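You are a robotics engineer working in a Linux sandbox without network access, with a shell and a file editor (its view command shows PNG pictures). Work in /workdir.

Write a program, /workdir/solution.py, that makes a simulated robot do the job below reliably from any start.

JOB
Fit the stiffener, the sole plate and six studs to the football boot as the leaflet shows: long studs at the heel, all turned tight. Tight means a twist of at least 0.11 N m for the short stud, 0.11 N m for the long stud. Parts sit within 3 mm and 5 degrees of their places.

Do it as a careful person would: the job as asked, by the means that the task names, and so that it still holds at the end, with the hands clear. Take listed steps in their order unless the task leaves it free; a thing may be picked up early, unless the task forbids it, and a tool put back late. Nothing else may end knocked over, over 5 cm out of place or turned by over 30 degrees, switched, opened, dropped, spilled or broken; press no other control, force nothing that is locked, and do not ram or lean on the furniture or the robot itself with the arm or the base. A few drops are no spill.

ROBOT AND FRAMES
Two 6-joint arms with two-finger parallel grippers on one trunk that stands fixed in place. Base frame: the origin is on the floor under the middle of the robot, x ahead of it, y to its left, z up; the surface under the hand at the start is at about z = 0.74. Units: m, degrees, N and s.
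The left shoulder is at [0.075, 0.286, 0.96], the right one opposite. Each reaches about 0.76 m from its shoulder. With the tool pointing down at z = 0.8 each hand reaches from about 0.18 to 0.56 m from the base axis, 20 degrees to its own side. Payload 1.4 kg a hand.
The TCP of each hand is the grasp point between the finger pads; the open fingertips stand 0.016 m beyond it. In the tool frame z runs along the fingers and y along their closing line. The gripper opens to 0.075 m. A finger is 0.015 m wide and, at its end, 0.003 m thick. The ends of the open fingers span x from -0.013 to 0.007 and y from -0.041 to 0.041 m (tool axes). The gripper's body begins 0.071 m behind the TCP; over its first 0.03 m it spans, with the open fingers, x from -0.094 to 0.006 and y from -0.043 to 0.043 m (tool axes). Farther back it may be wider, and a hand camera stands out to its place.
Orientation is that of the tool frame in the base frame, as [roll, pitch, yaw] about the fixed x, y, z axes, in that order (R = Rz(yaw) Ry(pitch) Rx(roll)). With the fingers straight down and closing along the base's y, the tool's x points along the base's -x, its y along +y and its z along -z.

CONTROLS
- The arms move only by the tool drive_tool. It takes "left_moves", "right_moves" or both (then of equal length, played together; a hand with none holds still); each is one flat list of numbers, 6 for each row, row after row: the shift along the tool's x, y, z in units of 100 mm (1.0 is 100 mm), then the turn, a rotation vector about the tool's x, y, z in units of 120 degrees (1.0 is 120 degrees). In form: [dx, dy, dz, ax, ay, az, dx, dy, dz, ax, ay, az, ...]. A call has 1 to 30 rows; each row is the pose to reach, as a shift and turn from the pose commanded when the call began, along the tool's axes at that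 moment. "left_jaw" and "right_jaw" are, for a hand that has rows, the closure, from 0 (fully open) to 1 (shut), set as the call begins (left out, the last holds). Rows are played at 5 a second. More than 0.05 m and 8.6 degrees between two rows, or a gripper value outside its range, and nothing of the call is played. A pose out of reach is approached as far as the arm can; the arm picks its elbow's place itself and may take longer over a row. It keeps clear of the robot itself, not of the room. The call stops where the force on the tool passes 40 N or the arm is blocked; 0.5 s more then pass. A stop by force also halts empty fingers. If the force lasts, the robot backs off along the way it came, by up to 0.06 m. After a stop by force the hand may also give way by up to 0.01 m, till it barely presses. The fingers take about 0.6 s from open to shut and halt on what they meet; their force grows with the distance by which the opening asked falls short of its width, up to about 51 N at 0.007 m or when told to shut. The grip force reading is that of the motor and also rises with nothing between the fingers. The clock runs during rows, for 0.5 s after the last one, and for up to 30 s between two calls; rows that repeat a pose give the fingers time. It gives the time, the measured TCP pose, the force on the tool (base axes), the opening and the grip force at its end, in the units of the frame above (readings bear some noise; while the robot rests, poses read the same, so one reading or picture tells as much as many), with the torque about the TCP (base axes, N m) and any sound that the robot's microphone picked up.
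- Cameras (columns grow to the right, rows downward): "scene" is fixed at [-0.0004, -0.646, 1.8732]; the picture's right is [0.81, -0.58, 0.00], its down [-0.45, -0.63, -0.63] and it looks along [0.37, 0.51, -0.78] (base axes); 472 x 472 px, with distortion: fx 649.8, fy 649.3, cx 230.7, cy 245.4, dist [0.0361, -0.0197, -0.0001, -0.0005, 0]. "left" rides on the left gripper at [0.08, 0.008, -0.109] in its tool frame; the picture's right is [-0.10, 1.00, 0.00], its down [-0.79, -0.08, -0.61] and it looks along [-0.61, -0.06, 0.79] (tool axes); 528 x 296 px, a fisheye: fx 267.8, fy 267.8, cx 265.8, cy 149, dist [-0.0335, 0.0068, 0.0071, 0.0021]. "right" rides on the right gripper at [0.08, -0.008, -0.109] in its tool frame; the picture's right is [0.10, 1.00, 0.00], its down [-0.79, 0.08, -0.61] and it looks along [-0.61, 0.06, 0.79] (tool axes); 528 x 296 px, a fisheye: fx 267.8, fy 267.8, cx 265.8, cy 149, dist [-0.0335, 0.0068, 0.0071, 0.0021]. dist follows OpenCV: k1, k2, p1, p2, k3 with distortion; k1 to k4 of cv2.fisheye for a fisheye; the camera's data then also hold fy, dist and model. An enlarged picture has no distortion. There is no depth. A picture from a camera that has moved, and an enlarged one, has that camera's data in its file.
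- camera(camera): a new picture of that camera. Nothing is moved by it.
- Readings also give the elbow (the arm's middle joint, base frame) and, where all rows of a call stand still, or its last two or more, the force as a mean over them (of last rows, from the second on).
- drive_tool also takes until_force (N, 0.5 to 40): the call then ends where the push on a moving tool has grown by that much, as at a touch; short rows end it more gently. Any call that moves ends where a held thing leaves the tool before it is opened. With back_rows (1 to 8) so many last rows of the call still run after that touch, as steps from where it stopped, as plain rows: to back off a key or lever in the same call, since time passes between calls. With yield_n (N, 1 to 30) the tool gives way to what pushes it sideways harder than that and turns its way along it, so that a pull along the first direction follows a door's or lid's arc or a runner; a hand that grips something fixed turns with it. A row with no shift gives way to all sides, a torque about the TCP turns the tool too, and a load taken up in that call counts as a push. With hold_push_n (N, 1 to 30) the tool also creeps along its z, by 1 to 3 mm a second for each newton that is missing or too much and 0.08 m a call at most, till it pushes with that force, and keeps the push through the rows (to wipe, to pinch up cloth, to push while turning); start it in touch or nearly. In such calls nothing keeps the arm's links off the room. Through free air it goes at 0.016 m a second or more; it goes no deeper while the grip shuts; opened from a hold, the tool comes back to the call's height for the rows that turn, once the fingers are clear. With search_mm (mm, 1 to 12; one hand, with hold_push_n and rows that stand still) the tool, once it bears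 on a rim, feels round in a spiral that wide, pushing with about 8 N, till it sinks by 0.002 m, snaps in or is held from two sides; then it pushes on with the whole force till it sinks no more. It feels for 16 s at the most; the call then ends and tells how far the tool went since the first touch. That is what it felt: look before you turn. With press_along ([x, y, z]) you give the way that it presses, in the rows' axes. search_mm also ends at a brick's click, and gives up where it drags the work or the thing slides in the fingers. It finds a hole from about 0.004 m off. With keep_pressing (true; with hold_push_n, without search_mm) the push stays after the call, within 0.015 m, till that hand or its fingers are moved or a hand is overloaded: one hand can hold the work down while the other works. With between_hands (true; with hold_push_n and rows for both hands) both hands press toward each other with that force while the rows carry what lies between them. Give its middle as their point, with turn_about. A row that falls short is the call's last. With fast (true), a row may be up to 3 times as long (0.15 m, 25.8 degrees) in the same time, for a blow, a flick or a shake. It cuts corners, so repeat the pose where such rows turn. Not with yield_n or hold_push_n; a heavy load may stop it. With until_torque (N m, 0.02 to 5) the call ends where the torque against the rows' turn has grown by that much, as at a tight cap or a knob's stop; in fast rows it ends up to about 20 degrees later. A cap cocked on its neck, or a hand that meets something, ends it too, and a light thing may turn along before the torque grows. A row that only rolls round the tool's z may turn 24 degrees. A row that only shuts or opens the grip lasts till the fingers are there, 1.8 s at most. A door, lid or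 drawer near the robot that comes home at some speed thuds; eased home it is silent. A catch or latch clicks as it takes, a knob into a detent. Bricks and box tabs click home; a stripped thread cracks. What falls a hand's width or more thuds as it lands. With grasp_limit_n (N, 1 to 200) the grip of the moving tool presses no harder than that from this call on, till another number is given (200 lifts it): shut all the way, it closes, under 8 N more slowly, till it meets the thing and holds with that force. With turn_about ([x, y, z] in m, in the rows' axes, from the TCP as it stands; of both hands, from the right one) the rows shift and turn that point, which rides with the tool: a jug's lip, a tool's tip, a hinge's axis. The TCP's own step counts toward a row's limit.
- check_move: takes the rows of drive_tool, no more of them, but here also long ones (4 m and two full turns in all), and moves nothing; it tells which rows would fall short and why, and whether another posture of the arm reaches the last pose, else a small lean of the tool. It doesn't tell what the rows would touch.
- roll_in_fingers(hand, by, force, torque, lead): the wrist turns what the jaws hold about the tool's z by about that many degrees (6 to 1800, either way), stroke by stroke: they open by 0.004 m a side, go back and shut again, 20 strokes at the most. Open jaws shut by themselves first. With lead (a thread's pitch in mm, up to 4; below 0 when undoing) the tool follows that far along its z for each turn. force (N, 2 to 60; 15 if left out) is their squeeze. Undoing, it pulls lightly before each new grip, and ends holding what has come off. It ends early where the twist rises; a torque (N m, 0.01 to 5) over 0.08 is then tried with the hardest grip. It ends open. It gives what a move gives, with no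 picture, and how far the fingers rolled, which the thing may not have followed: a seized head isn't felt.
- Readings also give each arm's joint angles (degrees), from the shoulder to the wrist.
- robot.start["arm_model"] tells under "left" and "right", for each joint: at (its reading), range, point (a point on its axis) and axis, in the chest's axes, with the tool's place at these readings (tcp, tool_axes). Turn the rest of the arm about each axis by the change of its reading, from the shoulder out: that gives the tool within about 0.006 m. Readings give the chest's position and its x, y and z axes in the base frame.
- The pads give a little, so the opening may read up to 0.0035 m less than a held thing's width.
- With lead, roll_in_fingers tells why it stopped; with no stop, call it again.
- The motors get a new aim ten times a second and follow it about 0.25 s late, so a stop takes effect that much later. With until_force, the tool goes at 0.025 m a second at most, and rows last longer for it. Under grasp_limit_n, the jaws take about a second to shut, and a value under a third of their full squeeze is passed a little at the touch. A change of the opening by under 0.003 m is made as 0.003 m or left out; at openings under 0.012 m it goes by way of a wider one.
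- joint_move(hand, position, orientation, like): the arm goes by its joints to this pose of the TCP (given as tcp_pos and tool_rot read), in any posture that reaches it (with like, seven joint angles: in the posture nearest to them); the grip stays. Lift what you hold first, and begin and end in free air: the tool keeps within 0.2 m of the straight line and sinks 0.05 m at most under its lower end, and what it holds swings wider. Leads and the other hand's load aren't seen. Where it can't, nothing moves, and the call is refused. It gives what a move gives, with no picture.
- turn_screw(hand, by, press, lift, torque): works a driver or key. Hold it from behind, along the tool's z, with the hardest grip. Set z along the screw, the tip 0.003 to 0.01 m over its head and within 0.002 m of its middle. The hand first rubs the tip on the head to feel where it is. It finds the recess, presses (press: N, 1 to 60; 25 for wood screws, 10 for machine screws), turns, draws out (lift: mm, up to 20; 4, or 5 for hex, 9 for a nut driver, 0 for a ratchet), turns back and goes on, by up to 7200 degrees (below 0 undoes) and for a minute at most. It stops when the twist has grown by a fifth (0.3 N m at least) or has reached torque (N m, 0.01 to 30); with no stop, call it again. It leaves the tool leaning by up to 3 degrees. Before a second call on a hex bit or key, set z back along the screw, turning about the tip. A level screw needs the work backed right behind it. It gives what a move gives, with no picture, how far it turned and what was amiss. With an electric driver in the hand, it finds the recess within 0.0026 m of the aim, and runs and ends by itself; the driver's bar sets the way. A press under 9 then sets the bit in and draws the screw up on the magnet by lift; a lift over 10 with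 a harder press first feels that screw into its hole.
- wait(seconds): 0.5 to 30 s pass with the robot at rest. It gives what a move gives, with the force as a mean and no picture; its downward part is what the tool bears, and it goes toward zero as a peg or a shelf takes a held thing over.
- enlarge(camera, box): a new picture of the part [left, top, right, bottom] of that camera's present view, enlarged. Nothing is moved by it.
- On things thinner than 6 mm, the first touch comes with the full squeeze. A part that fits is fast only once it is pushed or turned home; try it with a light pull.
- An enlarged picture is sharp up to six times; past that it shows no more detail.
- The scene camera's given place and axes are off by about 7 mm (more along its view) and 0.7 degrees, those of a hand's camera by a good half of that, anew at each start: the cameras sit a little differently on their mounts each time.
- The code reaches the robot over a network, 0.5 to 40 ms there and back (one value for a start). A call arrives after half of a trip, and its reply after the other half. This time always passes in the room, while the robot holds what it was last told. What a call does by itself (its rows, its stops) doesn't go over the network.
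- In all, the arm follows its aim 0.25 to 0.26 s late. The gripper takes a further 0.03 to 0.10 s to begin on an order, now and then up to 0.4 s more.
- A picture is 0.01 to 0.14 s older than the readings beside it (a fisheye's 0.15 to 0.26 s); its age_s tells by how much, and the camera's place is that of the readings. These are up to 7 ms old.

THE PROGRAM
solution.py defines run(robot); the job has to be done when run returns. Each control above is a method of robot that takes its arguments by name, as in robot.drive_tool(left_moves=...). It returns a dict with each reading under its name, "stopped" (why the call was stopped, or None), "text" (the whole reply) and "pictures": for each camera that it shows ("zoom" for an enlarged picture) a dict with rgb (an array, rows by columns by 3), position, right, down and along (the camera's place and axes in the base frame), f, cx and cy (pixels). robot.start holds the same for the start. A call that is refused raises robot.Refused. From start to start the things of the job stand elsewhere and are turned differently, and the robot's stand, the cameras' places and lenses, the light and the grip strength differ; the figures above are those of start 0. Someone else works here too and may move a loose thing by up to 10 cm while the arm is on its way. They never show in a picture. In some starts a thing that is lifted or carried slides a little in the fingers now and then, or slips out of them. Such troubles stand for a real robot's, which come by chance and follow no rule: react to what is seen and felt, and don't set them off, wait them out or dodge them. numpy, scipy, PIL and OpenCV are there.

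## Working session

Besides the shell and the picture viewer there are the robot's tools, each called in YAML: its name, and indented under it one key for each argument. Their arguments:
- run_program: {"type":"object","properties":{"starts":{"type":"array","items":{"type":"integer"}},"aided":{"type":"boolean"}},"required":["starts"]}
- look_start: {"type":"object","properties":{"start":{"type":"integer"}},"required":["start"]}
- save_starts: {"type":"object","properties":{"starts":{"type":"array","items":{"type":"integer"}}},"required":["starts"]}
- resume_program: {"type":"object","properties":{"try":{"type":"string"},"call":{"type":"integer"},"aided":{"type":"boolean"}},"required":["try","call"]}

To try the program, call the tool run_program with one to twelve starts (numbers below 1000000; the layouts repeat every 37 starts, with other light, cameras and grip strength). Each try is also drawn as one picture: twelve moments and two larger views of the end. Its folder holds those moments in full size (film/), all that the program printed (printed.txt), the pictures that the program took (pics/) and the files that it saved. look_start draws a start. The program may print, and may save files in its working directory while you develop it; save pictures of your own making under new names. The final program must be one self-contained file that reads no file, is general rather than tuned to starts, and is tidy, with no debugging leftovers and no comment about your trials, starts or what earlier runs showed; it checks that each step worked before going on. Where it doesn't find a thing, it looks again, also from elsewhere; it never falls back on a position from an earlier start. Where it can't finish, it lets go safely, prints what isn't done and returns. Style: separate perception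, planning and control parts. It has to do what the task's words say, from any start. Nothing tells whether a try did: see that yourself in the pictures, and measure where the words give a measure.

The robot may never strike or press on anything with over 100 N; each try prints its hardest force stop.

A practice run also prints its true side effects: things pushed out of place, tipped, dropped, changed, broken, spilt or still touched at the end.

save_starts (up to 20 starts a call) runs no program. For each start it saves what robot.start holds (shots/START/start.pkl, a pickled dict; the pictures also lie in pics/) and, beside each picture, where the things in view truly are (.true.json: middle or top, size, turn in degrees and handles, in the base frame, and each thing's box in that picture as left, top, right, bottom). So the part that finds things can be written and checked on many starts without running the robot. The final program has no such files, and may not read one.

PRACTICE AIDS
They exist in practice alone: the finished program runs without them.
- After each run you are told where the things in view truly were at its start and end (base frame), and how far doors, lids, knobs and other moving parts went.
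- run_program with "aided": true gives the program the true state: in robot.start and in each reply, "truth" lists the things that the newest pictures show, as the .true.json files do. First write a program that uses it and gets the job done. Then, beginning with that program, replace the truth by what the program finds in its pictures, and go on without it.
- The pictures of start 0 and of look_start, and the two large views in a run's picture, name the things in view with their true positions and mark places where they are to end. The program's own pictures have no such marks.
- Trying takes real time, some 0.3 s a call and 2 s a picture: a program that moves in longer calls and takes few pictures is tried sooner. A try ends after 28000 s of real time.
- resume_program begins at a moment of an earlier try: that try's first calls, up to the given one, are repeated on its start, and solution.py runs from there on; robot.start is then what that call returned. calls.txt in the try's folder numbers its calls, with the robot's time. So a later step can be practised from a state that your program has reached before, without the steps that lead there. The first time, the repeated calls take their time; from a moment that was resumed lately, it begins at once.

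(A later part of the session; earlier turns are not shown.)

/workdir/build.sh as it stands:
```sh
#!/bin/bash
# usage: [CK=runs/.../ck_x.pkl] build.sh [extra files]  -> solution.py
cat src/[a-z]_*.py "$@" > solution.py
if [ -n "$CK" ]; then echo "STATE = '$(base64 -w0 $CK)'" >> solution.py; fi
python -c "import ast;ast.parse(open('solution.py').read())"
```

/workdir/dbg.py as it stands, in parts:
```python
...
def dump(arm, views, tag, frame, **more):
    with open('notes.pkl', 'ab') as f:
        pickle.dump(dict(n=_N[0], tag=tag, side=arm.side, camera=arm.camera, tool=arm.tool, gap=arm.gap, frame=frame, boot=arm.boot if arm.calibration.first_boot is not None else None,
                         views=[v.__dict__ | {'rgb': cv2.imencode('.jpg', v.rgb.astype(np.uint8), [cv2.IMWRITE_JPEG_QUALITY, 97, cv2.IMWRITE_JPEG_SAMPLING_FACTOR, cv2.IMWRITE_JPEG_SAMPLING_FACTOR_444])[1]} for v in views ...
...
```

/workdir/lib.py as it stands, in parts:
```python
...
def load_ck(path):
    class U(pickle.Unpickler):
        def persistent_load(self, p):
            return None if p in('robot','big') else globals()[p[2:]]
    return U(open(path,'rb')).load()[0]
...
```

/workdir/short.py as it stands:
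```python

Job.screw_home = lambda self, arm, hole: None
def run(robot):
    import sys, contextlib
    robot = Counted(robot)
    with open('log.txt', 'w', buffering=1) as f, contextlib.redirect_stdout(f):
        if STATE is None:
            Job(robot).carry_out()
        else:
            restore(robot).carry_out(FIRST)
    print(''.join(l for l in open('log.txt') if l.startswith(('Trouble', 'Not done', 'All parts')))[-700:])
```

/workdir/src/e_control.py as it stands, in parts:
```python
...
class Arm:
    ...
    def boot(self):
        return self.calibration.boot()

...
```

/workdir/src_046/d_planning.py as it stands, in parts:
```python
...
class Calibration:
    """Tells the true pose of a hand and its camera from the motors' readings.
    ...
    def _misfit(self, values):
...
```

View /workdir/runs/047_start205/film.png

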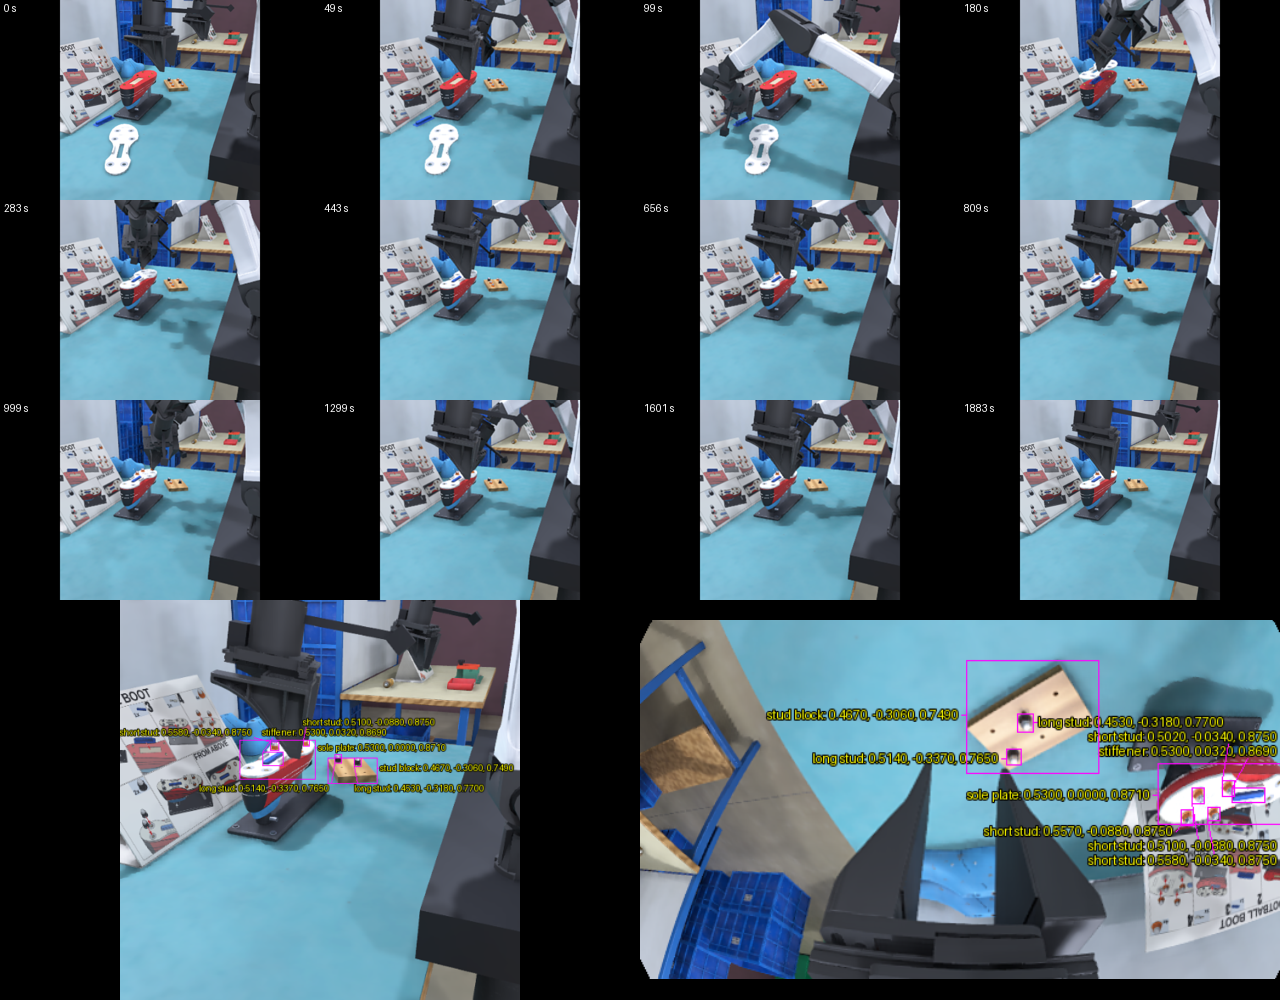

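```bash
cd /workdir; ls runs/047_start205 runs/047_start205/pics | tail -60; cut -c1-150 runs/047_start205/calls.txt | sed -n '690,845p'
```

```text
708_zoom.json
708_zoom.png
710_zoom.json
710_zoom.png
711_zoom.json
711_zoom.png
714_zoom.json
714_zoom.png
715_zoom.json
715_zoom.png
729_zoom.json
729_zoom.png
737_zoom.json
737_zoom.png
753_zoom.json
753_zoom.png
769_zoom.json
769_zoom.png
785_zoom.json
785_zoom.png
809_zoom.json
809_zoom.png
811_zoom.json
811_zoom.png
812_zoom.json
812_zoom.png
813_zoom.json
813_zoom.png
815_zoom.json
815_zoom.png
816_zoom.json
816_zoom.png
824_zoom.json
824_zoom.png
825_zoom.json
825_zoom.png
833_zoom.json
833_zoom.png
834_zoom.json
834_zoom.png
845_zoom.json
845_zoom.png
846_zoom.json
846_zoom.png
858_zoom.json
858_zoom.png
859_zoom.json
859_zoom.png
871_zoom.json
871_zoom.png
872_zoom.json
872_zoom.png
884_zoom.json
884_zoom.png
885_zoom.json
885_zoom.png
896_zoom.json
896_zoom.png
897_zoom.json
897_zoom.png
690 1467.3 s drive_tool
691 1470.8 s drive_tool
692 1476.1 s drive_tool
693 1479.7 s drive_tool
694 1485.0 s drive_tool
695 1488.5 s drive_tool
696 1496.7 s drive_tool
697 1500.2 s drive_tool
698 1507.8 s drive_tool
699 1511.3 s drive_tool
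700 1517.8 s drive_tool
701 1521.4 s drive_tool
702 1527.9 s drive_tool
703 1531.4 s drive_tool
704 1531.5 s enlarge
705 1537.5 s drive_tool
706 1541.0 s drive_tool
707 1546.5 s drive_tool
708 1550.1 s drive_tool
709 1557.8 s drive_tool
710 1561.4 s drive_tool
711 1567.1 s drive_tool
712 1570.6 s drive_tool
713 1577.5 s drive_tool
714 1581.1 s drive_tool
715 1587.6 s drive_tool
716 1591.2 s drive_tool
717 1597.7 s drive_tool
718 1601.2 s drive_tool
719 1601.3 s enlarge
720 1608.1 s drive_tool
721 1611.6 s drive_tool
722 1618.0 s drive_tool
723 1621.5 s drive_tool
724 1628.0 s drive_tool
725 1631.6 s drive_tool
726 1637.5 s drive_tool
727 1641.0 s drive_tool
728 1647.0 s drive_tool
729 1650.5 s drive_tool
730 1656.6 s drive_tool
731 1657.4 s joint_move
732 1658.1 s joint_move
733 1659.8 s drive_tool
734 1661.0 s drive_tool
735 1662.1 s drive_tool
736 1663.2 s drive_tool
737 1666.6 s drive_tool
738 1668.5 s drive_tool
739 1669.6 s drive_tool
740 1671.0 s drive_tool
741 1672.3 s drive_tool
742 1673.8 s drive_tool
743 1673.8 s enlarge
744 1678.5 s drive_tool
745 1678.5 s enlarge
746 1678.5 s enlarge
747 1678.7 s enlarge
748 1682.3 s drive_tool
749 1682.3 s enlarge
750 1682.3 s enlarge
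751 1684.7 s drive_tool
752 1686.9 s drive_tool
753 1688.2 s drive_tool
754 1690.3 s drive_tool
755 1692.5 s drive_tool
756 1694.6 s drive_tool
757 1694.6 s enlarge
758 1694.7 s enlarge
759 1696.7 s drive_tool
760 1698.8 s drive_tool
761 1702.5 s drive_tool
762 1703.7 s drive_tool
763 1710.2 s drive_tool
764 1712.0 s drive_tool
765 1713.7 s drive_tool
766 1713.7 s enlarge
767 1713.9 s enlarge
768 1715.1 s drive_tool
769 1716.2 s drive_tool
770 1718.2 s drive_tool
771 1719.3 s drive_tool
772 1723.2 s drive_tool
773 1727.8 s drive_tool
774 1731.5 s drive_tool
775 1732.7 s drive_tool
776 1739.2 s drive_tool
777 1740.8 s drive_tool
778 1740.8 s enlarge
779 1740.9 s enlarge
780 1742.2 s drive_tool
781 1743.3 s drive_tool
782 1745.2 s drive_tool
783 1746.3 s drive_tool
784 1750.3 s drive_tool
785 1754.8 s drive_tool
786 1758.6 s drive_tool
787 1759.7 s drive_tool
788 1766.5 s drive_tool
789 1767.4 s drive_tool
790 1768.9 s drive_tool
791 1769.0 s enlarge
792 1769.1 s enlarge
793 1770.3 s drive_tool
794 1771.4 s drive_tool
795 1773.4 s drive_tool
796 1774.5 s drive_tool
797 1778.4 s drive_tool
798 1783.2 s drive_tool
799 1786.9 s drive_tool
800 1788.1 s drive_tool
801 1794.6 s drive_tool
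802 1796.1 s drive_tool
803 1796.2 s enlarge
804 1796.3 s enlarge
805 1797.5 s drive_tool
806 1798.6 s drive_tool
807 1800.5 s drive_tool
808 1801.7 s drive_tool
809 1805.6 s drive_tool
810 1810.2 s drive_tool
811 1813.9 s drive_tool
812 1815.0 s drive_tool
813 1821.6 s drive_tool
814 1822.5 s drive_tool
815 1824.0 s drive_tool
816 1824.1 s enlarge
817 1824.2 s enlarge
818 1825.4 s drive_tool
819 1826.6 s drive_tool
820 1828.5 s drive_tool
821 1829.6 s drive_tool
822 1833.6 s drive_tool
823 1838.1 s drive_tool
824 1842.0 s drive_tool
825 1843.2 s drive_tool
826 1849.7 s drive_tool
827 1851.2 s drive_tool
828 1851.3 s enlarge
829 1851.4 s enlarge
830 1858.1 s drive_tool
831 1860.3 s drive_tool
832 1862.4 s drive_tool
833 1864.5 s drive_tool
834 1866.7 s drive_tool
835 1869.2 s drive_tool
836 1871.1 s drive_tool
837 1872.2 s drive_tool
838 1873.6 s drive_tool
839 1875.3 s drive_tool
840 1879.2 s drive_tool
841 1883.0 s drive_tool
```

```bash
cd /workdir && python - <<'EOF'
import cv2, numpy as np
ims=[]
for n in (825,833,834,845,846,858,859,896,897):
    im=cv2.imread('runs/047_start205/pics/%d_zoom.png'%n)[::-1,::-1]
    s=min(520/im.shape[1],400/im.shape[0]); im=cv2.resize(im,None,fx=s,fy=s)
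    c=np.zeros((400,520,3),np.uint8); c[:im.shape[0],:im.shape[1]]=im; cv2.putText(c,str(n),(5,20),0,0.7,(0,255,255),2); ims.append(c)
cv2.imwrite('v/a.png',np.vstack([np.hstack(ims[i:i+3]) for i in (0,3,6)]))
EOF
```

```text
(no output)
```

View /workdir/v/a.png

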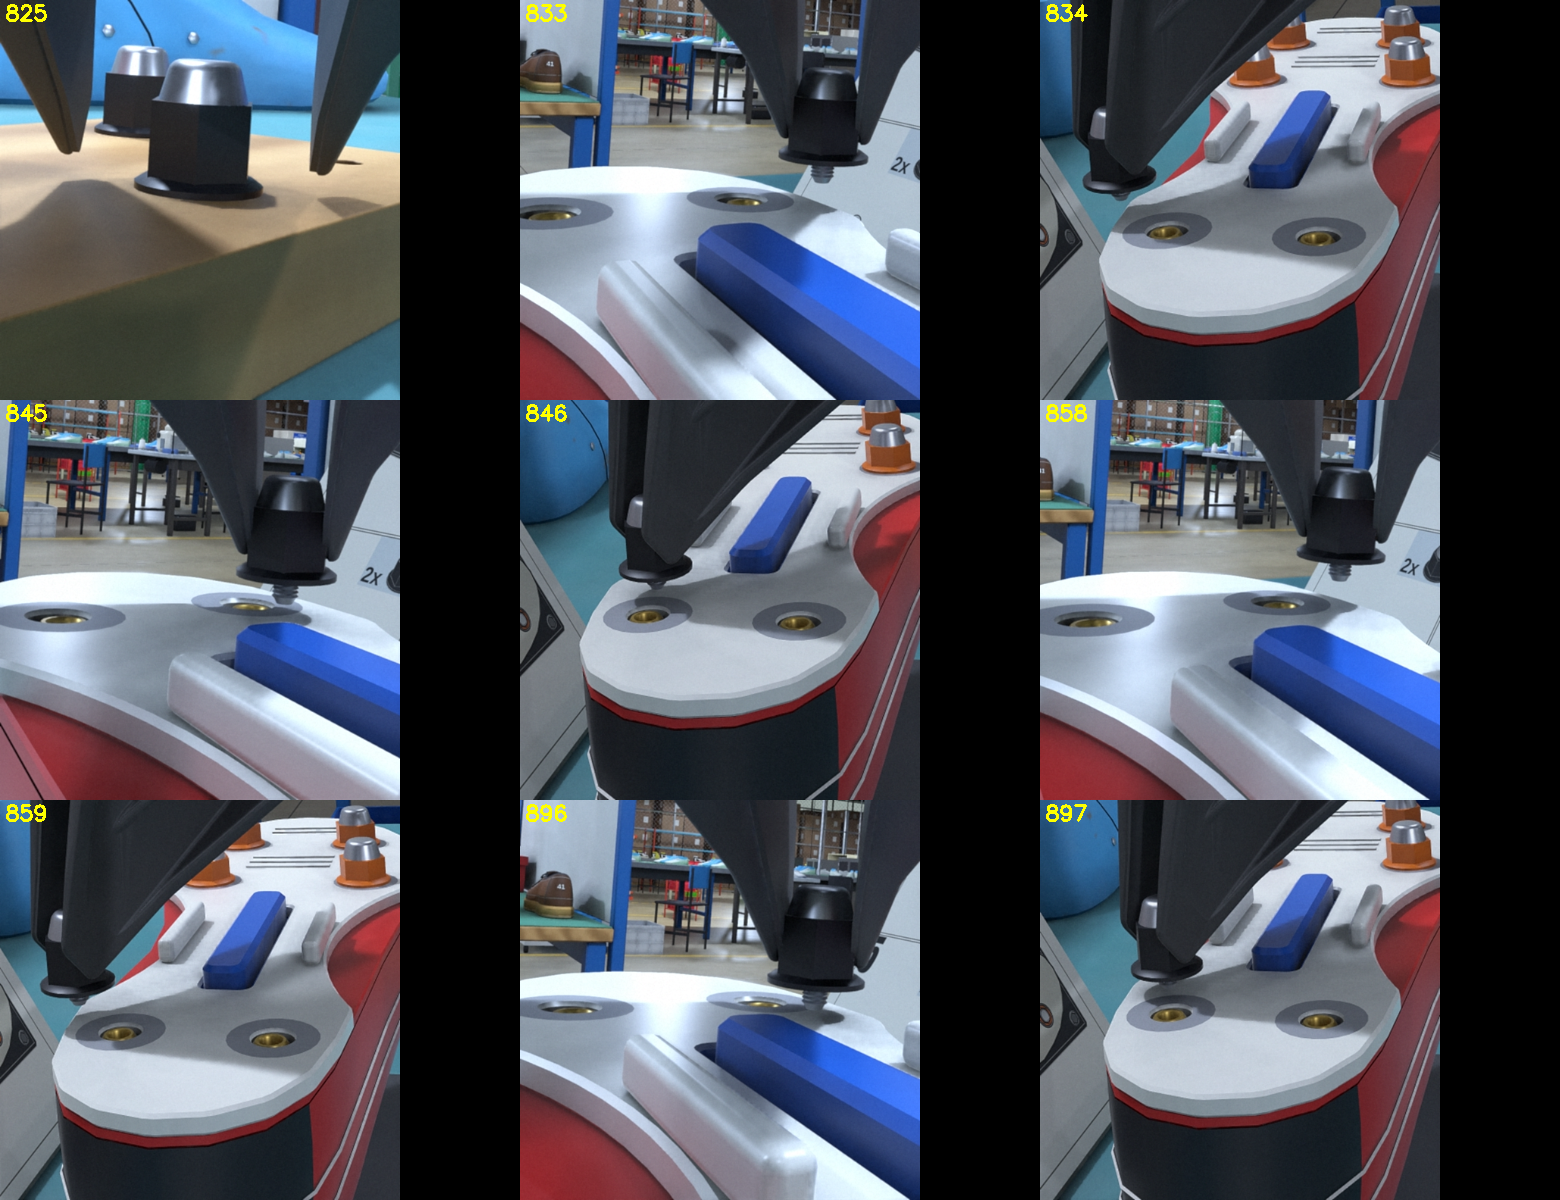

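```bash
cd /workdir && ./build.sh dbg.py short.py
```

```text
(no output)
```

run_program:
  starts: [205]

```text
start 205: the program ran to its end; ended at 853 s after 606 calls; force stops 0; side effects: none; picture: runs/048_start205/film.png
truly, at the start (base frame, m): stiffener middle [0.597, 0.186, 0.746], turned -106.0 degrees; sole plate middle [0.452, 0.31, 0.746], turned -68.0 degrees; short stud middle [0.421, -0.276, 0.763], turned -60.0 degrees; short stud middle [0.471, -0.362, 0.763], turned -60.0 degrees; short stud middle [0.464, -0.25, 0.763], turned -60.0 degrees; short stud middle [0.489, -0.294, 0.763], turned -60.0 degrees; long stud middle [0.446, -0.319, 0.765], turned -60.0 degrees; long stud middle [0.515, -0.337, 0.765], turned -60.0 degrees; stud block middle [0.468, -0.306, 0.749], turned -60.0 degrees
truly, at the end (base frame, m): stiffener middle [0.53, 0.032, 0.869], turned -90.0 degrees; sole plate middle [0.531, 0.0, 0.871], turned -90.0 degrees; short stud middle [0.557, -0.088, 0.879], turned -23.0 degrees; short stud middle [0.51, -0.088, 0.879], turned -20.0 degrees; short stud middle [0.558, -0.034, 0.879], turned -17.0 degrees; short stud middle [0.502, -0.034, 0.879], turned -14.0 degrees; long stud middle [0.452, -0.316, 0.77], turned -60.0 degrees; long stud middle [0.514, -0.336, 0.765], turned -59.0 degrees; stud block middle [0.467, -0.306, 0.749], turned -59.0 degrees
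Trouble: the left camera doesn't see the sole plate where it should be.
Trouble: a stud has slid in the fingers.
Trouble: a stud has slid in the fingers.
Trouble: a stud has slid in the fingers.
Trouble: a stud has slid in the fingers.
Trouble: a stud has slid in the fingers.
Trouble: a stud has slid in the fingers.
Not done: stud 5 (long), stud 6 (long).
```

```bash
cd /workdir && grep -n "calibration\|fingers" runs/048_start205/log.txt | cut -c1-420; grep -n "held\|plate 0\| stud \[" runs/048_start205/log.txt | cut -c1-200 | tail -90
```

```text
1:    4    4 fingers 1.0
13:   34   38 calibration [-0.33  0.37 -0.66 -2.01  1.56 -1.14  0.09  0.02  0.02  0.28  0.42  0.49  0.12  0.01  0.01  0.07  0.09  0.14  1.6   2.04  7.29 -0.31 -0.08  0.15  6.07 17.05 -1.95  1.14] misfit 0.8787 {1: array([0.23, 0.91, 0.72, 0.67, 0.71, 0.6 ]), -1: array([-0.15, -1.49, -0.8 , -0.99, -0.72, -0.59])}
14:   40   42 fingers 1.0
26:   71   76 calibration [ -0.31   1.02  -0.5   -6.3    1.03   0.16   0.09   0.01   0.05   0.23   0.69   0.49   0.02   0.01   0.01   0.11   0.09   0.08  -1.95  -1.72   2.59   0.18   0.12  -0.05 -26.59  31.49  -8.22   0.23] misfit 1.8169 {1: array([0.2 , 1.07, 0.69, 0.79, 0.74, 0.6 ]), -1: array([-0.16, -1.53, -1.04, -0.76, -0.65, -0.51])}
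300:Trouble: a stud has slid in the fingers.
308:    raise Trouble("a stud has slid in the fingers")
318:Trouble: a stud has slid in the fingers.
326:    raise Trouble("a stud has slid in the fingers")
336:Trouble: a stud has slid in the fingers.
344:    raise Trouble("a stud has slid in the fingers")
359:Trouble: a stud has slid in the fingers.
367:    raise Trouble("a stud has slid in the fingers")
377:Trouble: a stud has slid in the fingers.
385:    raise Trouble("a stud has slid in the fingers")
395:Trouble: a stud has slid in the fingers.
403:    raise Trouble("a stud has slid in the fingers")
232:  512  398       plate 0.98 111 (0.7 -0.1 0.1 | -0.3 -0.2 0.2) (-1.1 2.1 15.1 | 0.3 -2.4 127.0)
233:  512  398 held (-1.3 2.1 15.2 | 0.4 -2.4 128.0) slid (-0.3 -0.2 0.6 | -1.1 0.8 -1.0)
246:CHECKPOINT held3 432
247:  575  436   o164 r stud [531.17 -31.08 874.99] yaw 43.8 tilt 0.8 0.87 33
248:  575  436       plate 0.97 101 (-0.5 0.6 -0.5 | -0.3 -0.0 0.2) (0.2 1.1 13.4 | 1.3 -0.4 133.8)
249:  575  437   o165 l stud [515.07 -35.19 881.48] yaw 44.6 tilt 0.5 1.00 33
250:  575  437       plate 0.98 98 (0.5 0.1 -0.0 | -0.3 -0.1 0.2) (0.4 1.3 13.1 | 0.7 -0.8 134.2)
251:  575  437 held (0.1 1.1 13.3 | 0.8 -0.5 134.2) slid (0.3 0.1 0.3 | 0.2 0.4 -0.7)
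252:  585  443   o166 r stud [531.43 -30.2  875.5 ] yaw 44.3 tilt 1.2 0.86 32
253:  585  443       plate 0.93 86 (0.8 1.7 -0.1 | -0.1 -0.0 0.1) (-1.9 0.4 13.7 | 1.6 -0.4 134.5)
254:  585  444   o167 l stud [514.24 -33.15 881.76] yaw 44.4 tilt 0.7 0.97 34
255:  585  444       plate 0.99 101 (0.5 0.1 -0.0 | -0.3 -0.1 0.2) (-1.7 0.4 13.4 | 1.0 -0.7 134.0)
256:  585  444 held (-1.9 0.3 13.6 | 1.1 -0.5 134.2) slid (0.3 0.1 0.3 | 0.2 0.3 -0.9)
257:  595  450   o168 r stud [532.5  -31.63 876.16] yaw 43.5 tilt 1.2 0.90 36
258:  595  450       plate 0.97 102 (-0.1 0.9 -0.0 | -0.2 0.0 0.2) (0.4 2.2 14.2 | 1.6 -0.2 133.5)
259:  595  451   o169 l stud [516.41 -35.2  882.21] yaw 43.4 tilt 0.8 1.00 34
260:  595  451       plate 0.99 100 (0.5 0.1 -0.0 | -0.3 -0.1 0.2) (0.4 2.6 13.9 | 1.2 -0.5 132.9)
261:  595  451 held (0.1 2.4 14.0 | 1.3 -0.3 133.3) slid (0.3 0.2 0.3 | 0.4 0.4 -1.6)
262:  603  456   o170 r stud [531.91 -30.64 875.91] yaw 44.0 tilt 1.4 0.87 33
263:  603  456       plate 0.93 86 (1.2 2.0 0.1 | -0.2 0.0 0.1) (-1.9 0.6 13.9 | 1.9 -0.3 134.2)
264:  603  457   o171 l stud [514.57 -33.12 881.93] yaw 44.0 tilt 0.8 0.97 34
265:  603  457       plate 0.99 101 (0.5 0.2 -0.1 | -0.3 -0.1 0.2) (-1.7 0.7 13.6 | 1.3 -0.7 133.5)
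266:  603  457 held (-1.9 0.6 13.8 | 1.3 -0.4 133.9) slid (0.3 0.1 0.3 | 0.3 0.3 -1.3)
267:  613  463   o172 r stud [532.58 -32.17 875.8 ] yaw 43.3 tilt 1.2 0.88 35
268:  613  463       plate 0.94 95 (1.7 1.1 -0.8 | -0.4 -0.1 0.1) (-0.8 2.0 14.5 | 1.8 -0.2 133.5)
269:  613  464   o173 l stud [516.25 -33.93 882.53] yaw 42.8 tilt 0.9 1.00 35
270:  613  464       plate 0.99 101 (0.5 0.2 -0.1 | -0.3 -0.1 0.2) (-0.9 2.4 14.2 | 1.4 -0.7 132.3)
271:  613  464 held (-1.1 2.3 14.3 | 1.5 -0.3 133.0) slid (0.3 0.2 0.3 | 0.4 0.4 -2.0)
272:  620  470   o174 r stud [532.29 -32.38 875.76] yaw 43.2 tilt 1.2 0.88 35
273:  620  470       plate 0.94 92 (1.8 1.1 -0.7 | -0.4 -0.1 0.1) (-0.6 1.7 14.4 | 1.7 -0.1 133.4)
274:  620  471   o175 l stud [515.99 -34.09 882.34] yaw 42.5 tilt 0.9 1.00 36
275:  620  471       plate 0.99 101 (0.5 0.2 -0.1 | -0.3 -0.1 0.2) (-0.7 2.1 14.1 | 1.4 -0.6 132.0)
276:  620  471 held (-1.0 2.0 14.2 | 1.5 -0.3 132.8) slid (0.3 0.2 0.3 | 0.4 0.3 -2.2)
277:  624  475   o176 r stud [531.68 -32.72 875.36] yaw 44.0 tilt 1.2 0.92 34
278:  624  475       plate 0.94 96 (1.8 1.1 -0.7 | -0.4 -0.1 0.0) (-0.3 1.2 14.0 | 1.8 -0.1 134.3)
279:  624  476   o177 l stud [515.4  -34.39 881.97] yaw 43.9 tilt 0.8 1.00 36
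280:  624  476       plate 0.99 101 (0.5 0.2 -0.1 | -0.4 -0.1 0.2) (-0.4 1.5 13.7 | 1.3 -0.6 133.4)
281:  624  476 held (-0.6 1.4 13.8 | 1.4 -0.3 133.9) slid (0.4 0.2 0.3 | 0.4 0.3 -1.1)
294:CHECKPOINT held5 504
295:  676  508   o185 r stud [577.12 101.61 871.4 ] yaw 53.0 tilt 0.8 0.96 44
296:  676  508       plate 0.26 22 (-9.4 -4.3 3.4 | -0.2 -0.2 -0.0) (10.4 4.5 6.4 | 1.0 -0.8 143.3)
297:  676  509   o186 l stud [573.56  94.65 871.28] yaw 56.0 tilt 1.1 0.67 43
298:  676  509       plate 0.89 114 (-1.6 -0.1 -2.1 | -0.3 0.2 0.1) (7.0 13.9 5.0 | -1.5 -1.1 145.6)
299:  676  509 held (2.4 11.6 6.1 | 0.3 -0.4 146.1) slid (10.0 -1.0 -0.2 | 0.0 0.2 2.9)
305:    miss = np.r_[HOLES[hole], INSERT_TOP] - carry(self.sight_held_stud(hole), tip)
307:  File "solution.py", line 1827, in sight_held_stud
312:CHECKPOINT held5 520
313:  704  523   o188 r stud [576.87 101.35 870.77] yaw 53.2 tilt 1.9 0.69 29
314:  704  523       plate 0.95 62 (-4.7 -7.5 1.8 | 0.1 0.4 0.4) (6.0 8.1 6.4 | -0.4 -2.6 143.0)
315:  704  524   o189 l stud [561.46  89.69 875.34] yaw 52.3 tilt 0.6 0.79 44
316:  704  524       plate 0.85 92 (-1.4 0.5 -1.7 | -0.3 0.1 0.2) (11.7 1.3 8.7 | -0.3 -1.1 141.9)
317:  704  524 held (13.9 2.1 8.1 | -0.8 -1.9 142.2) slid (-10.3 0.9 0.1 | -0.9 0.3 -0.4)
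323:    miss = np.r_[HOLES[hole], INSERT_TOP] - carry(self.sight_held_stud(hole), tip)
325:  File "solution.py", line 1827, in sight_held_stud
330:CHECKPOINT held5 535
331:  732  539   o191 r stud [576.22 102.96 872.86] yaw 52.4 tilt 1.7 0.92 47
332:  732  539       plate 0.39 28 (-9.6 -1.7 1.9 | -0.3 0.0 -0.2) (9.1 0.7 9.1 | 2.3 -0.0 142.8)
333:  732  540   o192 l stud [568.58  95.55 873.96] yaw 45.8 tilt 6.7 0.27 15
334:  732  540       plate 0.89 115 (-1.2 -0.4 -1.7 | -0.4 0.1 0.1) (5.7 9.3 7.4 | 8.4 -1.8 135.3)
335:  732  540 held (2.1 6.8 8.4 | 4.7 -0.1 142.5) slid (8.7 -0.1 -0.4 | 1.5 -2.7 -0.9)
341:    miss = np.r_[HOLES[hole], INSERT_TOP] - carry(self.sight_held_stud(hole), tip)
343:  File "solution.py", line 1827, in sight_held_stud
348:CHECKPOINT held5 551
349:  759  554   o194 r stud [576.56 103.27 869.95] yaw 52.8 tilt 0.8 0.60 25
350:  759  554       plate 0.23 19 (-11.4 -2.7 0.3 | -0.2 0.1 -0.3) (10.6 1.9 7.7 | -0.6 -1.1 143.4)
351:  759  555   o195 l stud [565.97  91.2  872.75] yaw 55.1 tilt 2.4 0.68 44
352:  759  555       plate 0.89 102 (-1.2 -0.1 -2.1 | -0.4 0.2 0.2) (10.0 6.4 6.6 | -3.2 0.0 144.6)
353:  759  555 held (7.7 5.5 7.3 | -2.4 0.0 145.2) slid (4.6 -0.9 -1.3 | -0.4 2.2 1.5)
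354:  771  561   o196 r stud [571.21 111.81 870.57] yaw 53.6 tilt 0.9 0.57 24
355:  771  561       plate 0.30 21 (-11.3 -1.7 0.7 | -0.4 0.0 0.0) (2.0 -4.2 8.0 | -0.2 -1.6 143.9)
356:  771  562   o197 l stud [560.28  99.66 873.16] yaw 53.6 tilt 2.2 0.67 45
357:  771  562       plate 0.83 93 (-1.3 -0.1 -2.0 | -0.4 0.2 0.2) (1.7 0.8 6.8 | -3.0 -0.2 143.1)
358:  771  562 held (-1.1 -0.4 7.7 | -1.8 -0.2 144.1) slid (4.8 -1.0 -1.3 | -0.3 2.2 -0.2)
364:    miss = np.r_[HOLES[hole], INSERT_TOP] - carry(self.sight_held_stud(hole), tip)
366:  File "solution.py", line 1827, in sight_held_stud
371:CHECKPOINT held5 573
372:  798  576   o199 r stud [576.59 103.64 873.44] yaw 52.7 tilt 2.1 0.63 27
374:  798  577   o200 l stud [557.89  90.26 878.41] yaw 50.7 tilt 0.2 0.82 47
375:  798  577       plate 0.85 93 (-1.2 0.1 -2.0 | -0.4 0.1 0.2) (10.9 -1.9 12.2 | 0.1 -0.8 140.3)
376:  798  577 held (13.9 -0.6 11.3 | -0.2 -1.7 140.9) slid (-13.7 0.7 1.6 | -0.9 0.2 -2.0)
382:    miss = np.r_[HOLES[hole], INSERT_TOP] - carry(self.sight_held_stud(hole), tip)
384:  File "solution.py", line 1827, in sight_held_stud
389:CHECKPOINT held5 588
390:  826  591   o202 r stud [576.45 102.17 871.68] yaw 52.8 tilt 0.9 0.91 41
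391:  826  591       plate 0.26 21 (-6.3 -4.4 2.2 | -0.6 0.4 0.0) (6.6 3.8 7.1 | 0.9 -0.6 143.1)
392:  826  592   o203 l stud [571.79  97.56 872.01] yaw 54.9 tilt 0.5 0.68 45
393:  826  592       plate 0.87 109 (-1.8 0.2 -2.1 | -0.3 0.3 0.1) (4.3 11.9 5.7 | -0.2 0.1 144.5)
394:  826  592 held (-0.0 9.9 6.8 | 0.7 0.2 145.4) slid (8.5 -0.2 -0.0 | 1.1 0.1 2.3)
400:    miss = np.r_[HOLES[hole], INSERT_TOP] - carry(self.sight_held_stud(hole), tip)
402:  File "solution.py", line 1827, in sight_held_stud
```

```bash
cd /workdir && sed -n 1,27p runs/048_start205/log.txt | cut -c1-300; for f in runs/03[5-9]_*/log.txt runs/04[34]_*/log.txt; do grep calibration $f | sed 's/{.*//' | awk -v f=$(basename $(dirname $f)) '{gsub(/[\[\]]/," "); print f, $4,$5,$6,$7,$8,$9, "|", $22,$23,$24,"|",$28,$29,$30,$31, "|", $NF}'; done | sort -k19 -n | tail -25
```

```text
    4    4 fingers 1.0
    8    8   o002 l spot boot [516.97   6.69 848.81] yaw -91.2 tilt 3.3 0.83 318
   11   11   o004 l calibrate [524.34   6.2  851.01] yaw -90.9 tilt 3.1 0.92 320
   14   14   o006 l calibrate [533.49   1.05 864.62] yaw -90.7 tilt 1.3 0.85 239
   18   17   o008 l calibrate [538.74   1.13 866.24] yaw -90.1 tilt 0.2 0.94 373
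   20   20   o010 l calibrate [539.72   0.9  866.13] yaw -90.0 tilt 0.2 0.97 354
   23   23   o012 l calibrate [539.37   1.02 862.66] yaw -89.9 tilt 0.2 0.86 230
   25   26   o014 l calibrate [540.01   0.37 863.05] yaw -89.8 tilt 0.1 0.97 360
   27   29   o016 l calibrate [541.07   1.65 863.55] yaw -89.1 tilt 0.2 0.90 286
   30   32   o018 l calibrate [541.67   0.82 863.76] yaw -89.5 tilt 0.2 0.92 256
   32   35   o020 l calibrate [542.09  -0.31 863.41] yaw -89.8 tilt 0.2 0.98 354
   34   38   o022 l calibrate [541.19  -0.53 863.2 ] yaw -89.7 tilt 0.1 0.91 275
   34   38 calibration [-0.33  0.37 -0.66 -2.01  1.56 -1.14  0.09  0.02  0.02  0.28  0.42  0.49  0.12  0.01  0.01  0.07  0.09  0.14  1.6   2.04  7.29 -0.31 -0.08  0.15  6.07 17.05 -1.95  1.14] misfit 0.8787 {1: array([0.23, 0.91, 0.72, 0.67, 0.71, 0.6 ]), -1: array([-0.15, -1.49, -0.8 , -0.99, -0.72
   40   42 fingers 1.0
   44   46   o024 r spot boot [519.38 -32.14 836.56] yaw -90.2 tilt 5.7 0.75 270
   47   49   o026 r calibrate [525.7  -23.66 838.67] yaw -90.5 tilt 5.9 0.87 290
   49   52   o028 r calibrate [540.45  -2.69 870.26] yaw -90.6 tilt 2.1 0.95 396
   53   55   o030 r calibrate [556.59   6.09 863.29] yaw -88.8 tilt 1.2 0.82 225
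   55   58   o032 r calibrate [559.98   3.42 863.38] yaw -90.2 tilt 0.3 0.86 223
   58   61   o034 r calibrate [556.81   4.88 863.41] yaw -89.9 tilt 0.2 0.95 385
   61   64   o036 r calibrate [561.44  -0.97 860.74] yaw -89.9 tilt 0.5 0.90 339
   63   67   o038 r calibrate [560.43   1.27 861.13] yaw -90.2 tilt 0.2 0.84 282
   66   70   o040 r calibrate [556.34   4.55 862.92] yaw -90.1 tilt 0.3 0.95 342
   68   73   o042 r calibrate [557.43   2.83 857.33] yaw -90.2 tilt 0.2 0.86 258
   71   76   o044 r calibrate [558.01   2.44 857.25] yaw -90.4 tilt 0.0 0.94 332
   71   76 calibration [ -0.31   1.02  -0.5   -6.3    1.03   0.16   0.09   0.01   0.05   0.23   0.69   0.49   0.02   0.01   0.01   0.11   0.09   0.08  -1.95  -1.72   2.59   0.18   0.12  -0.05 -26.59  31.49  -8.22   0.23] misfit 1.8169 {1: array([0.2 , 1.07, 0.69, 0.79, 0.74, 0.6 ]), -1: array([-0.16
CHECKPOINT step1 77
043_start107 -0.02 0.8 -1.18 0.29 1.18 2.83 | -1.81 -0.17 5.56 | -7.71 -0.39 -1.73 -1.75 | 0.8962
043_start108 0.1 0.45 -0.7 -0.47 -0.15 0.52 | 1.52 0.96 -2.26 | -3.56 7.17 -2.65 -0.41 | 1.0637
043_start108 0.3 0.12 -0.51 2.46 -0.5 1.67 | 2.76 1.51 2.89 | -5.01 -7.48 -0.18 -1.84 | 1.0448
043_start109 -0.32 0.22 0.33 6.72 1.27 -0.47 | 2.62 -6.28 -2.34 | 18.27 -35.68 2.61 1.11 | 1.6618
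043_start109 -0.65 -0.21 0.06 3.47 3.19 -0.59 | -1.87 -1.02 0.8 | -20.08 -10.29 0.57 1.17 | 0.892
043_start110 -0.06 -0.42 0.33 2.19 -0.07 -0.29 | -0.75 -0.25 8.32 | 7.66 -10.26 0.1 0.6 | 0.8238
043_start110 0.9 -0.1 0.22 0.76 -3.28 2.84 | -4.41 -3.69 0.52 | 5.03 -7.22 -1.29 -3.44 | 0.7551
043_start111 0.38 0.19 -0.74 -0.25 -2.09 -0.05 | -4.5 0.14 1.23 | 1.64 10.7 -0.52 -0.47 | 0.7946
043_start111 0.85 0.79 -1.22 -1.3 -3.04 2.82 | 1.68 -1.55 8.12 | 16.62 9.05 -2.58 -3.23 | 0.9364
044_start117 -0.12 -0.13 0.17 3.59 1.1 1. | 0.05 0.81 2.72 | -16.28 -12.74 0.33 -0.82 | 0.7986
044_start117 -0.18 0.09 -0.44 -0.34 0.01 -1.38 | -1.66 2.57 2.74 | -2.8 6.07 -0.84 1.42 | 0.8808
044_start129 -0.9 0.29 -0.08 3.02 2.66 -5.05 | -2.51 0.41 -1.28 | 5.76 -13.63 -2.33 5.06 | 1.1635
044_start129 0.28 0.33 -0.6 -2.51 -0.4 2.45 | -2.16 2.71 4.92 | 12.44 19.95 -2.74 -1.95 | 0.9876
044_start130 -0.09 0.45 -0.85 0.53 -1.61 -4.96 | 1.2 -0.36 11.1 | 5.89 11.05 -2.02 3.85 | 1.1108
044_start130 0.09 0.12 -0.43 -1.95 -1.29 -2.02 | 0.02 0.57 -3.65 | 13.39 9.71 -1.3 1.14 | 0.8452
044_start133 -0. 0.66 -0.79 -3.13 0.67 1.82 | -4.28 -2.81 -3.28 | -16.8 19.22 -3.42 -1.25 | 0.8086
044_start133 -0.83 -0.51 0.58 3.93 1.75 -4.98 | -0.98 2.71 2.23 | -16.5 -22.1 1.08 4.56 | 1.0503
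044_start135 -0.23 0.56 -0.44 -0.7 1.79 1.76 | 0.44 -1.5 -0.51 | -11.04 2.64 -3.69 -0.68 | 1.0637
044_start135 0.08 0.4 -0.32 2.09 0.77 3.28 | 0.94 1.09 3.65 | -10.74 -2.07 -1.2 -2.54 | 1.0191
044_start137 -0.07 -0.45 0.15 -0.74 0.91 0.38 | 2.47 -4.15 5.89 | -4.87 2.89 -0.63 -0.22 | 1.318
044_start137 0.42 0.05 -0.23 5.56 -1.94 1.43 | -0.61 2.25 5.52 | -13.31 -25.43 2.1 -1.75 | 0.9427
044_start140 0.2 0.58 -0.62 1.65 -2.64 -3.35 | -2.94 4.94 -4.9 | 6.54 -11.52 -0.8 1.89 | 0.9591
044_start140 0.28 0.29 -0.07 3.16 -1.04 0.56 | 2.29 0.04 11.54 | 12.48 -11.52 -1.94 -0.65 | 0.8374
044_start146 -0.37 0.64 -0.47 7.24 1.56 -0.43 | -4.35 0.55 3.23 | 18.27 -36.32 2.48 1.32 | 2.1604
044_start146 -0.74 -0.71 0.78 3.29 3.17 -0.98 | -2.28 -1.26 1.71 | -21.36 -11.02 1.38 1.58 | 0.802
```

```bash
cd /workdir && cat lib.py | head -60; grep -l "ck_" *.py; ls runs/*/ck_step1.pkl | wc -l; head -50 geofit.py
```

```text
import glob,pickle,io,base64
exec(''.join(open(f).read() for f in sorted(glob.glob('/workdir/src/[a-z]_*.py'))+['/workdir/dbg.py']))
def load_ck(path):
    class U(pickle.Unpickler):
        def persistent_load(self, p):
            return None if p in('robot','big') else globals()[p[2:]]
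    return U(open(path,'rb')).load()[0]
def load_moves(path):
    out=[]
    with open(path,'rb') as f:
        while True:
            try: out.append(pickle.load(f))
            except EOFError: return out

def rundir(d): return d if os.path.isdir(d) else sorted(glob.glob('/workdir/runs/%s*'%d))[-1]
def load_notes(d):
    out=load_moves(rundir(d)+'/notes.pkl')
    for n in out:
        vs=[]
        for v in n['views']:
            w=View.__new__(View); w.__dict__.update(v); w.rgb=cv2.imdecode(v['rgb'],1).astype(np.float32); vs.append(w)
        n['views']=vs
        n['blockers']=[s.moved(inverse(n['camera'])@n['tool']) for s in gripper_solids(n['gap'])]
        n['local']=inverse(n['camera'])@n['frame']
    return out
def overlay(view,frame,model,blockers=(),sc=1):
    im=cv2.resize(view.rgb.astype(np.uint8),None,fx=sc,fy=sc,interpolation=cv2.INTER_CUBIC)
    for e in visible_edges(model,frame,blockers):
        for p in view.project(frame,e)[1]: cv2.circle(im,tuple(int(round(((v+.5)*sc-.5)*16)) for v in p),14,(0,255,0),-1,cv2.LINE_AA,4)
    return im[::-1,::-1]
an11.py
an12.py
an21.py
an22.py
an23.py
an30.py
an5.py
dbg.py
exp7.py
final_047.py
models.py
solution.py
t2.py
61
from models import *
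from scipy.spatial import cKDTree
def geofit(items,edges,G,steps,ranges=(2,1.5,1,1,.7,.7),verbose=True):
    """items: list of dict(V=views,T=pose, fixed=bool). joint refinement of G[keys] and poses"""
    keys=list(steps)
    for rg in ranges:
        nk=len(keys); AA=np.eye(nk)*.05; bb=np.zeros(nk); back=[]; allr=[]; tot=0
        for o in items:
            T=o['T']; ed=o.get('edges',edges); E=ed(inv(T)[:3,3]); M=[]
            for v in o['V']:
                for g,(X,Tn,ch,wt) in enumerate(E):
                    if not len(X): continue
                    C=app(T,X); sc=v.f[0]/np.maximum(C[:,2] if v.model is None else np.linalg.norm(C,axis=1),.05)*1e-3
                    i,m,n,st,nt=search(v,T,X,Tn,ch,np.clip(rg*sc,2,60)); tot+=nt
                    if len(i): M.append((v,g,X[i],Tn[i],m,n,sc[i],wt*(.3 if v.model else 1)))
            def res(T,XX): return np.concatenate([((m[0].pix(app(T,X))-m[4])*m[5]).sum(1)/m[6] for m,X in zip(M,XX)])
            X0=[m[2] for m in M]; r=res(T,X0); wt=np.concatenate([np.full(len(m[2]),m[7]) for m in M])
            Jp=np.array([(res(T@twist(d),X0)-r)/1e-6 for d in np.eye(6)*1e-6]).T; Jg=[]
            for k in keys:
                G[k]+=steps[k]*.02; E2=ed(inv(T)[:3,3]); G[k]-=steps[k]*.02
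                XX=[]
                for m in M:
                    Y=E2[m[1]][0]; d,j=cKDTree(Y).query(m[2]); XX.append(np.where((d<5e-5)[:,None],Y[j],m[2]))
                Jg.append((res(T,XX)-r)/.02)
            Jg=np.array(Jg).T; w=wt/(1+(r/max(.2,rg*.4))**2)**2/.3**2
            App=Jp.T@(Jp*w[:,None])+np.diag(1/np.array(o.get('sd',[.02]*3+[.1]*3))**2); Apg=Jp.T@(Jg*w[:,None]); Ai=np.linalg.inv(App); bp=Jp.T@(w*r)
            AA+=Jg.T@(Jg*w[:,None])-Apg.T@Ai@Apg; bb+=Jg.T@(w*r)-Apg.T@Ai@bp; back.append((Ai,Apg,bp)); allr.append(r)
            o['dbg']=[(m[0],m[4],((m[0].pix(app(T,m[2]))-m[4])*m[5]).sum(1)/m[6],m[2]) for m in M]
        dg=-np.linalg.solve(AA,bb)
        for k,d in zip(keys,dg): G[k]+=d*steps[k]
        for o,(Ai,Apg,bp) in zip(items,back): o['T']=o['T']@twist(-Ai@(bp+Apg@dg))
        r=np.concatenate(allr)
        if verbose: print(rg,'inl %.3f med %.3f'%((abs(r)<.3).sum()/tot,np.median(abs(r))),{k:round(float(G[k]),5) for k in keys})
```

```bash
cd /workdir && cat > an40.py <<'EOF'
from lib import *
cals={}
for f in sorted(glob.glob('runs/*/ck_step1.pkl')):
    try: job=load_ck(f)
    except Exception as e: print(f,e); continue
    for a in (job.left,job.right):
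        c=a.calibration
        cals[(f.split('/')[1],a.side)]=dict(side=c.side,given=c.given_mount,values=c.values,first=c.first_boot,fingers=c.fingers,records=c.records)
pickle.dump(cals,open('cals.pkl','wb'))
rows=[]
for k,d in cals.items():
    c=Calibration(d['side'],d['given']); c.values,c.first_boot,c.fingers,c.records=d['values'],d['first'],d['fingers'],d['records']
    m=c._misfit(c.values); rows.append((np.sqrt(np.mean(m[34:]**2)),k,c.values[:6],c.boot()[:3,3]*1e3,len(c.records)))
    if k[0].startswith('048') and k[1]=='right': print(m[:28],m[28:34],m[34:].reshape(-1,6))
for r in sorted(rows,key=lambda r:r[0])[::-1][:25]: print('%.2f'%r[0],*r[1:])
print(len(rows), np.std([r[2] for r in rows],0))
EOF
python an40.py
```

```text
[-0.15  0.51 -0.25 -3.15  0.51  0.08  0.6  -1.47 -0.51 -0.35  0.62 -0.05 -1.84 -0.29  0.17  0.89 -0.93 -0.85 -0.49 -0.43  0.65  0.44  0.31 -0.12 -0.89  1.05 -3.29  0.05] [-0.09 -0.32  0.56 -0.17 -0.17  0.17] [[-5.05 -3.13  0.48 -1.68  0.77  1.19]
 [ 0.47  0.67 -0.72  0.79  0.47 -0.59]
 [ 3.54  2.62 -0.04 -0.31 -2.28 -3.69]
 [ 0.07 -0.3  -0.45  0.32  0.03  0.15]
 [ 2.8   3.85 -2.15  1.05  0.32 -1.5 ]
 [-4.17 -3.95  2.6  -0.68  0.48  1.28]
 [-2.47 -1.56  1.7   0.7  -0.59  1.62]
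 [ 1.97  3.7  -2.51 -0.93 -0.22 -0.75]
 [ 0.06 -0.15  1.    0.04 -0.89 -0.81]
 [-0.13 -0.64  0.29 -0.12 -0.01  0.71]]
2.16 ('044_start146', 'right') [-0.37  0.64 -0.47  7.24  1.56 -0.43] [501.89   4.99 867.48] 10
1.82 ('048_start205', 'right') [-0.31  1.02 -0.5  -6.3   1.03  0.16] [557.42   2.64 856.78] 10
1.66 ('043_start109', 'right') [-0.32  0.22  0.33  6.72  1.27 -0.47] [500.95   3.63 867.61] 10
1.32 ('037_start26', 'left') [ 0.41  0.02 -0.23  5.39 -2.08  1.47] [508.65  -4.19 866.3 ] 10
1.32 ('043_start106', 'right') [-0.4  -0.04 -0.16 -0.28  0.84 -3.67] [531.24  -2.99 862.04] 10
1.32 ('044_start137', 'right') [-0.07 -0.45  0.15 -0.74  0.91  0.38] [530.64   2.66 864.37] 10
1.31 ('039_start26', 'left') [ 0.4   0.07 -0.19  5.46 -2.1   1.37] [508.57  -4.44 866.33] 10
1.23 ('035_start7', 'left') [-0.23  0.4  -0.73  1.93  0.53 -1.2 ] [523.35  -1.52 865.47] 10
1.21 ('037_start6', 'left') [-0.2  -0.09  0.3   3.47  1.06  0.85] [514.17   0.71 864.75] 10
1.17 ('043_start100', 'left') [ 0.39  0.2  -0.07  5.33 -1.77  1.6 ] [509.68  -3.56 866.45] 10
1.16 ('044_start129', 'right') [-0.9   0.29 -0.08  3.02  2.66 -5.05] [516.     0.39 862.67] 10
1.16 ('031_start8', 'right') [ 0.25  0.39 -0.2   0.47 -0.6   1.27] [528.21   1.89 862.57] 10
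1.14 ('035_start12', 'right') [-0.31  0.67 -0.8  -1.57  0.42 -1.9 ] [539.8   -1.2  861.79] 10
1.14 ('035_start10', 'right') [ 0.34  0.38 -0.37  0.77 -1.13  1.67] [527.97   0.31 860.43] 10
1.13 ('037_start17', 'left') [ 0.07  1.09 -1.09  2.69  0.45  2.2 ] [522.28  -0.31 863.77] 10
1.12 ('043_start105', 'right') [-0.02 -0.02  0.44  1.32 -0.28 -0.71] [523.92  -1.31 862.04] 10
1.11 ('039_start29', 'right') [ 0.25  0.1   0.18  3.16 -0.99  0.89] [517.42  -0.99 863.59] 10
1.11 ('031_start6', 'left') [-0.11  0.05 -0.23  3.76  1.02  0.92] [515.18   0.67 866.02] 10
1.11 ('035_start4', 'right') [-0.54  0.66 -0.63  2.1   2.47 -0.64] [521.51   4.95 862.97] 10
1.11 ('035_start9', 'left') [ 0.33  0.76 -1.5   1.87 -1.5   1.04] [526.51  -4.05 864.67] 10
1.11 ('044_start130', 'right') [-0.09  0.45 -0.85  0.53 -1.61 -4.96] [533.73  -7.97 862.98] 10
1.11 ('039_start24', 'right') [-0.34  0.63 -0.6  -0.75  1.87  1.43] [532.86   6.81 860.87] 10
1.10 ('031_start0', 'left') [ 0.77  0.66 -0.93 -1.4  -2.98  2.67] [538.88  -3.69 862.68] 10
1.10 ('037_start12', 'right') [-0.28  0.73 -0.98 -1.63  0.39 -1.9 ] [540.47  -0.65 861.7 ] 10
1.10 ('043_start102', 'right') [-0.19  0.25 -0.04 -1.51  0.86 -0.14] [534.55   1.34 860.04] 10
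122 [0.34 0.36 0.49 2.47 1.4  2.2 ]
```

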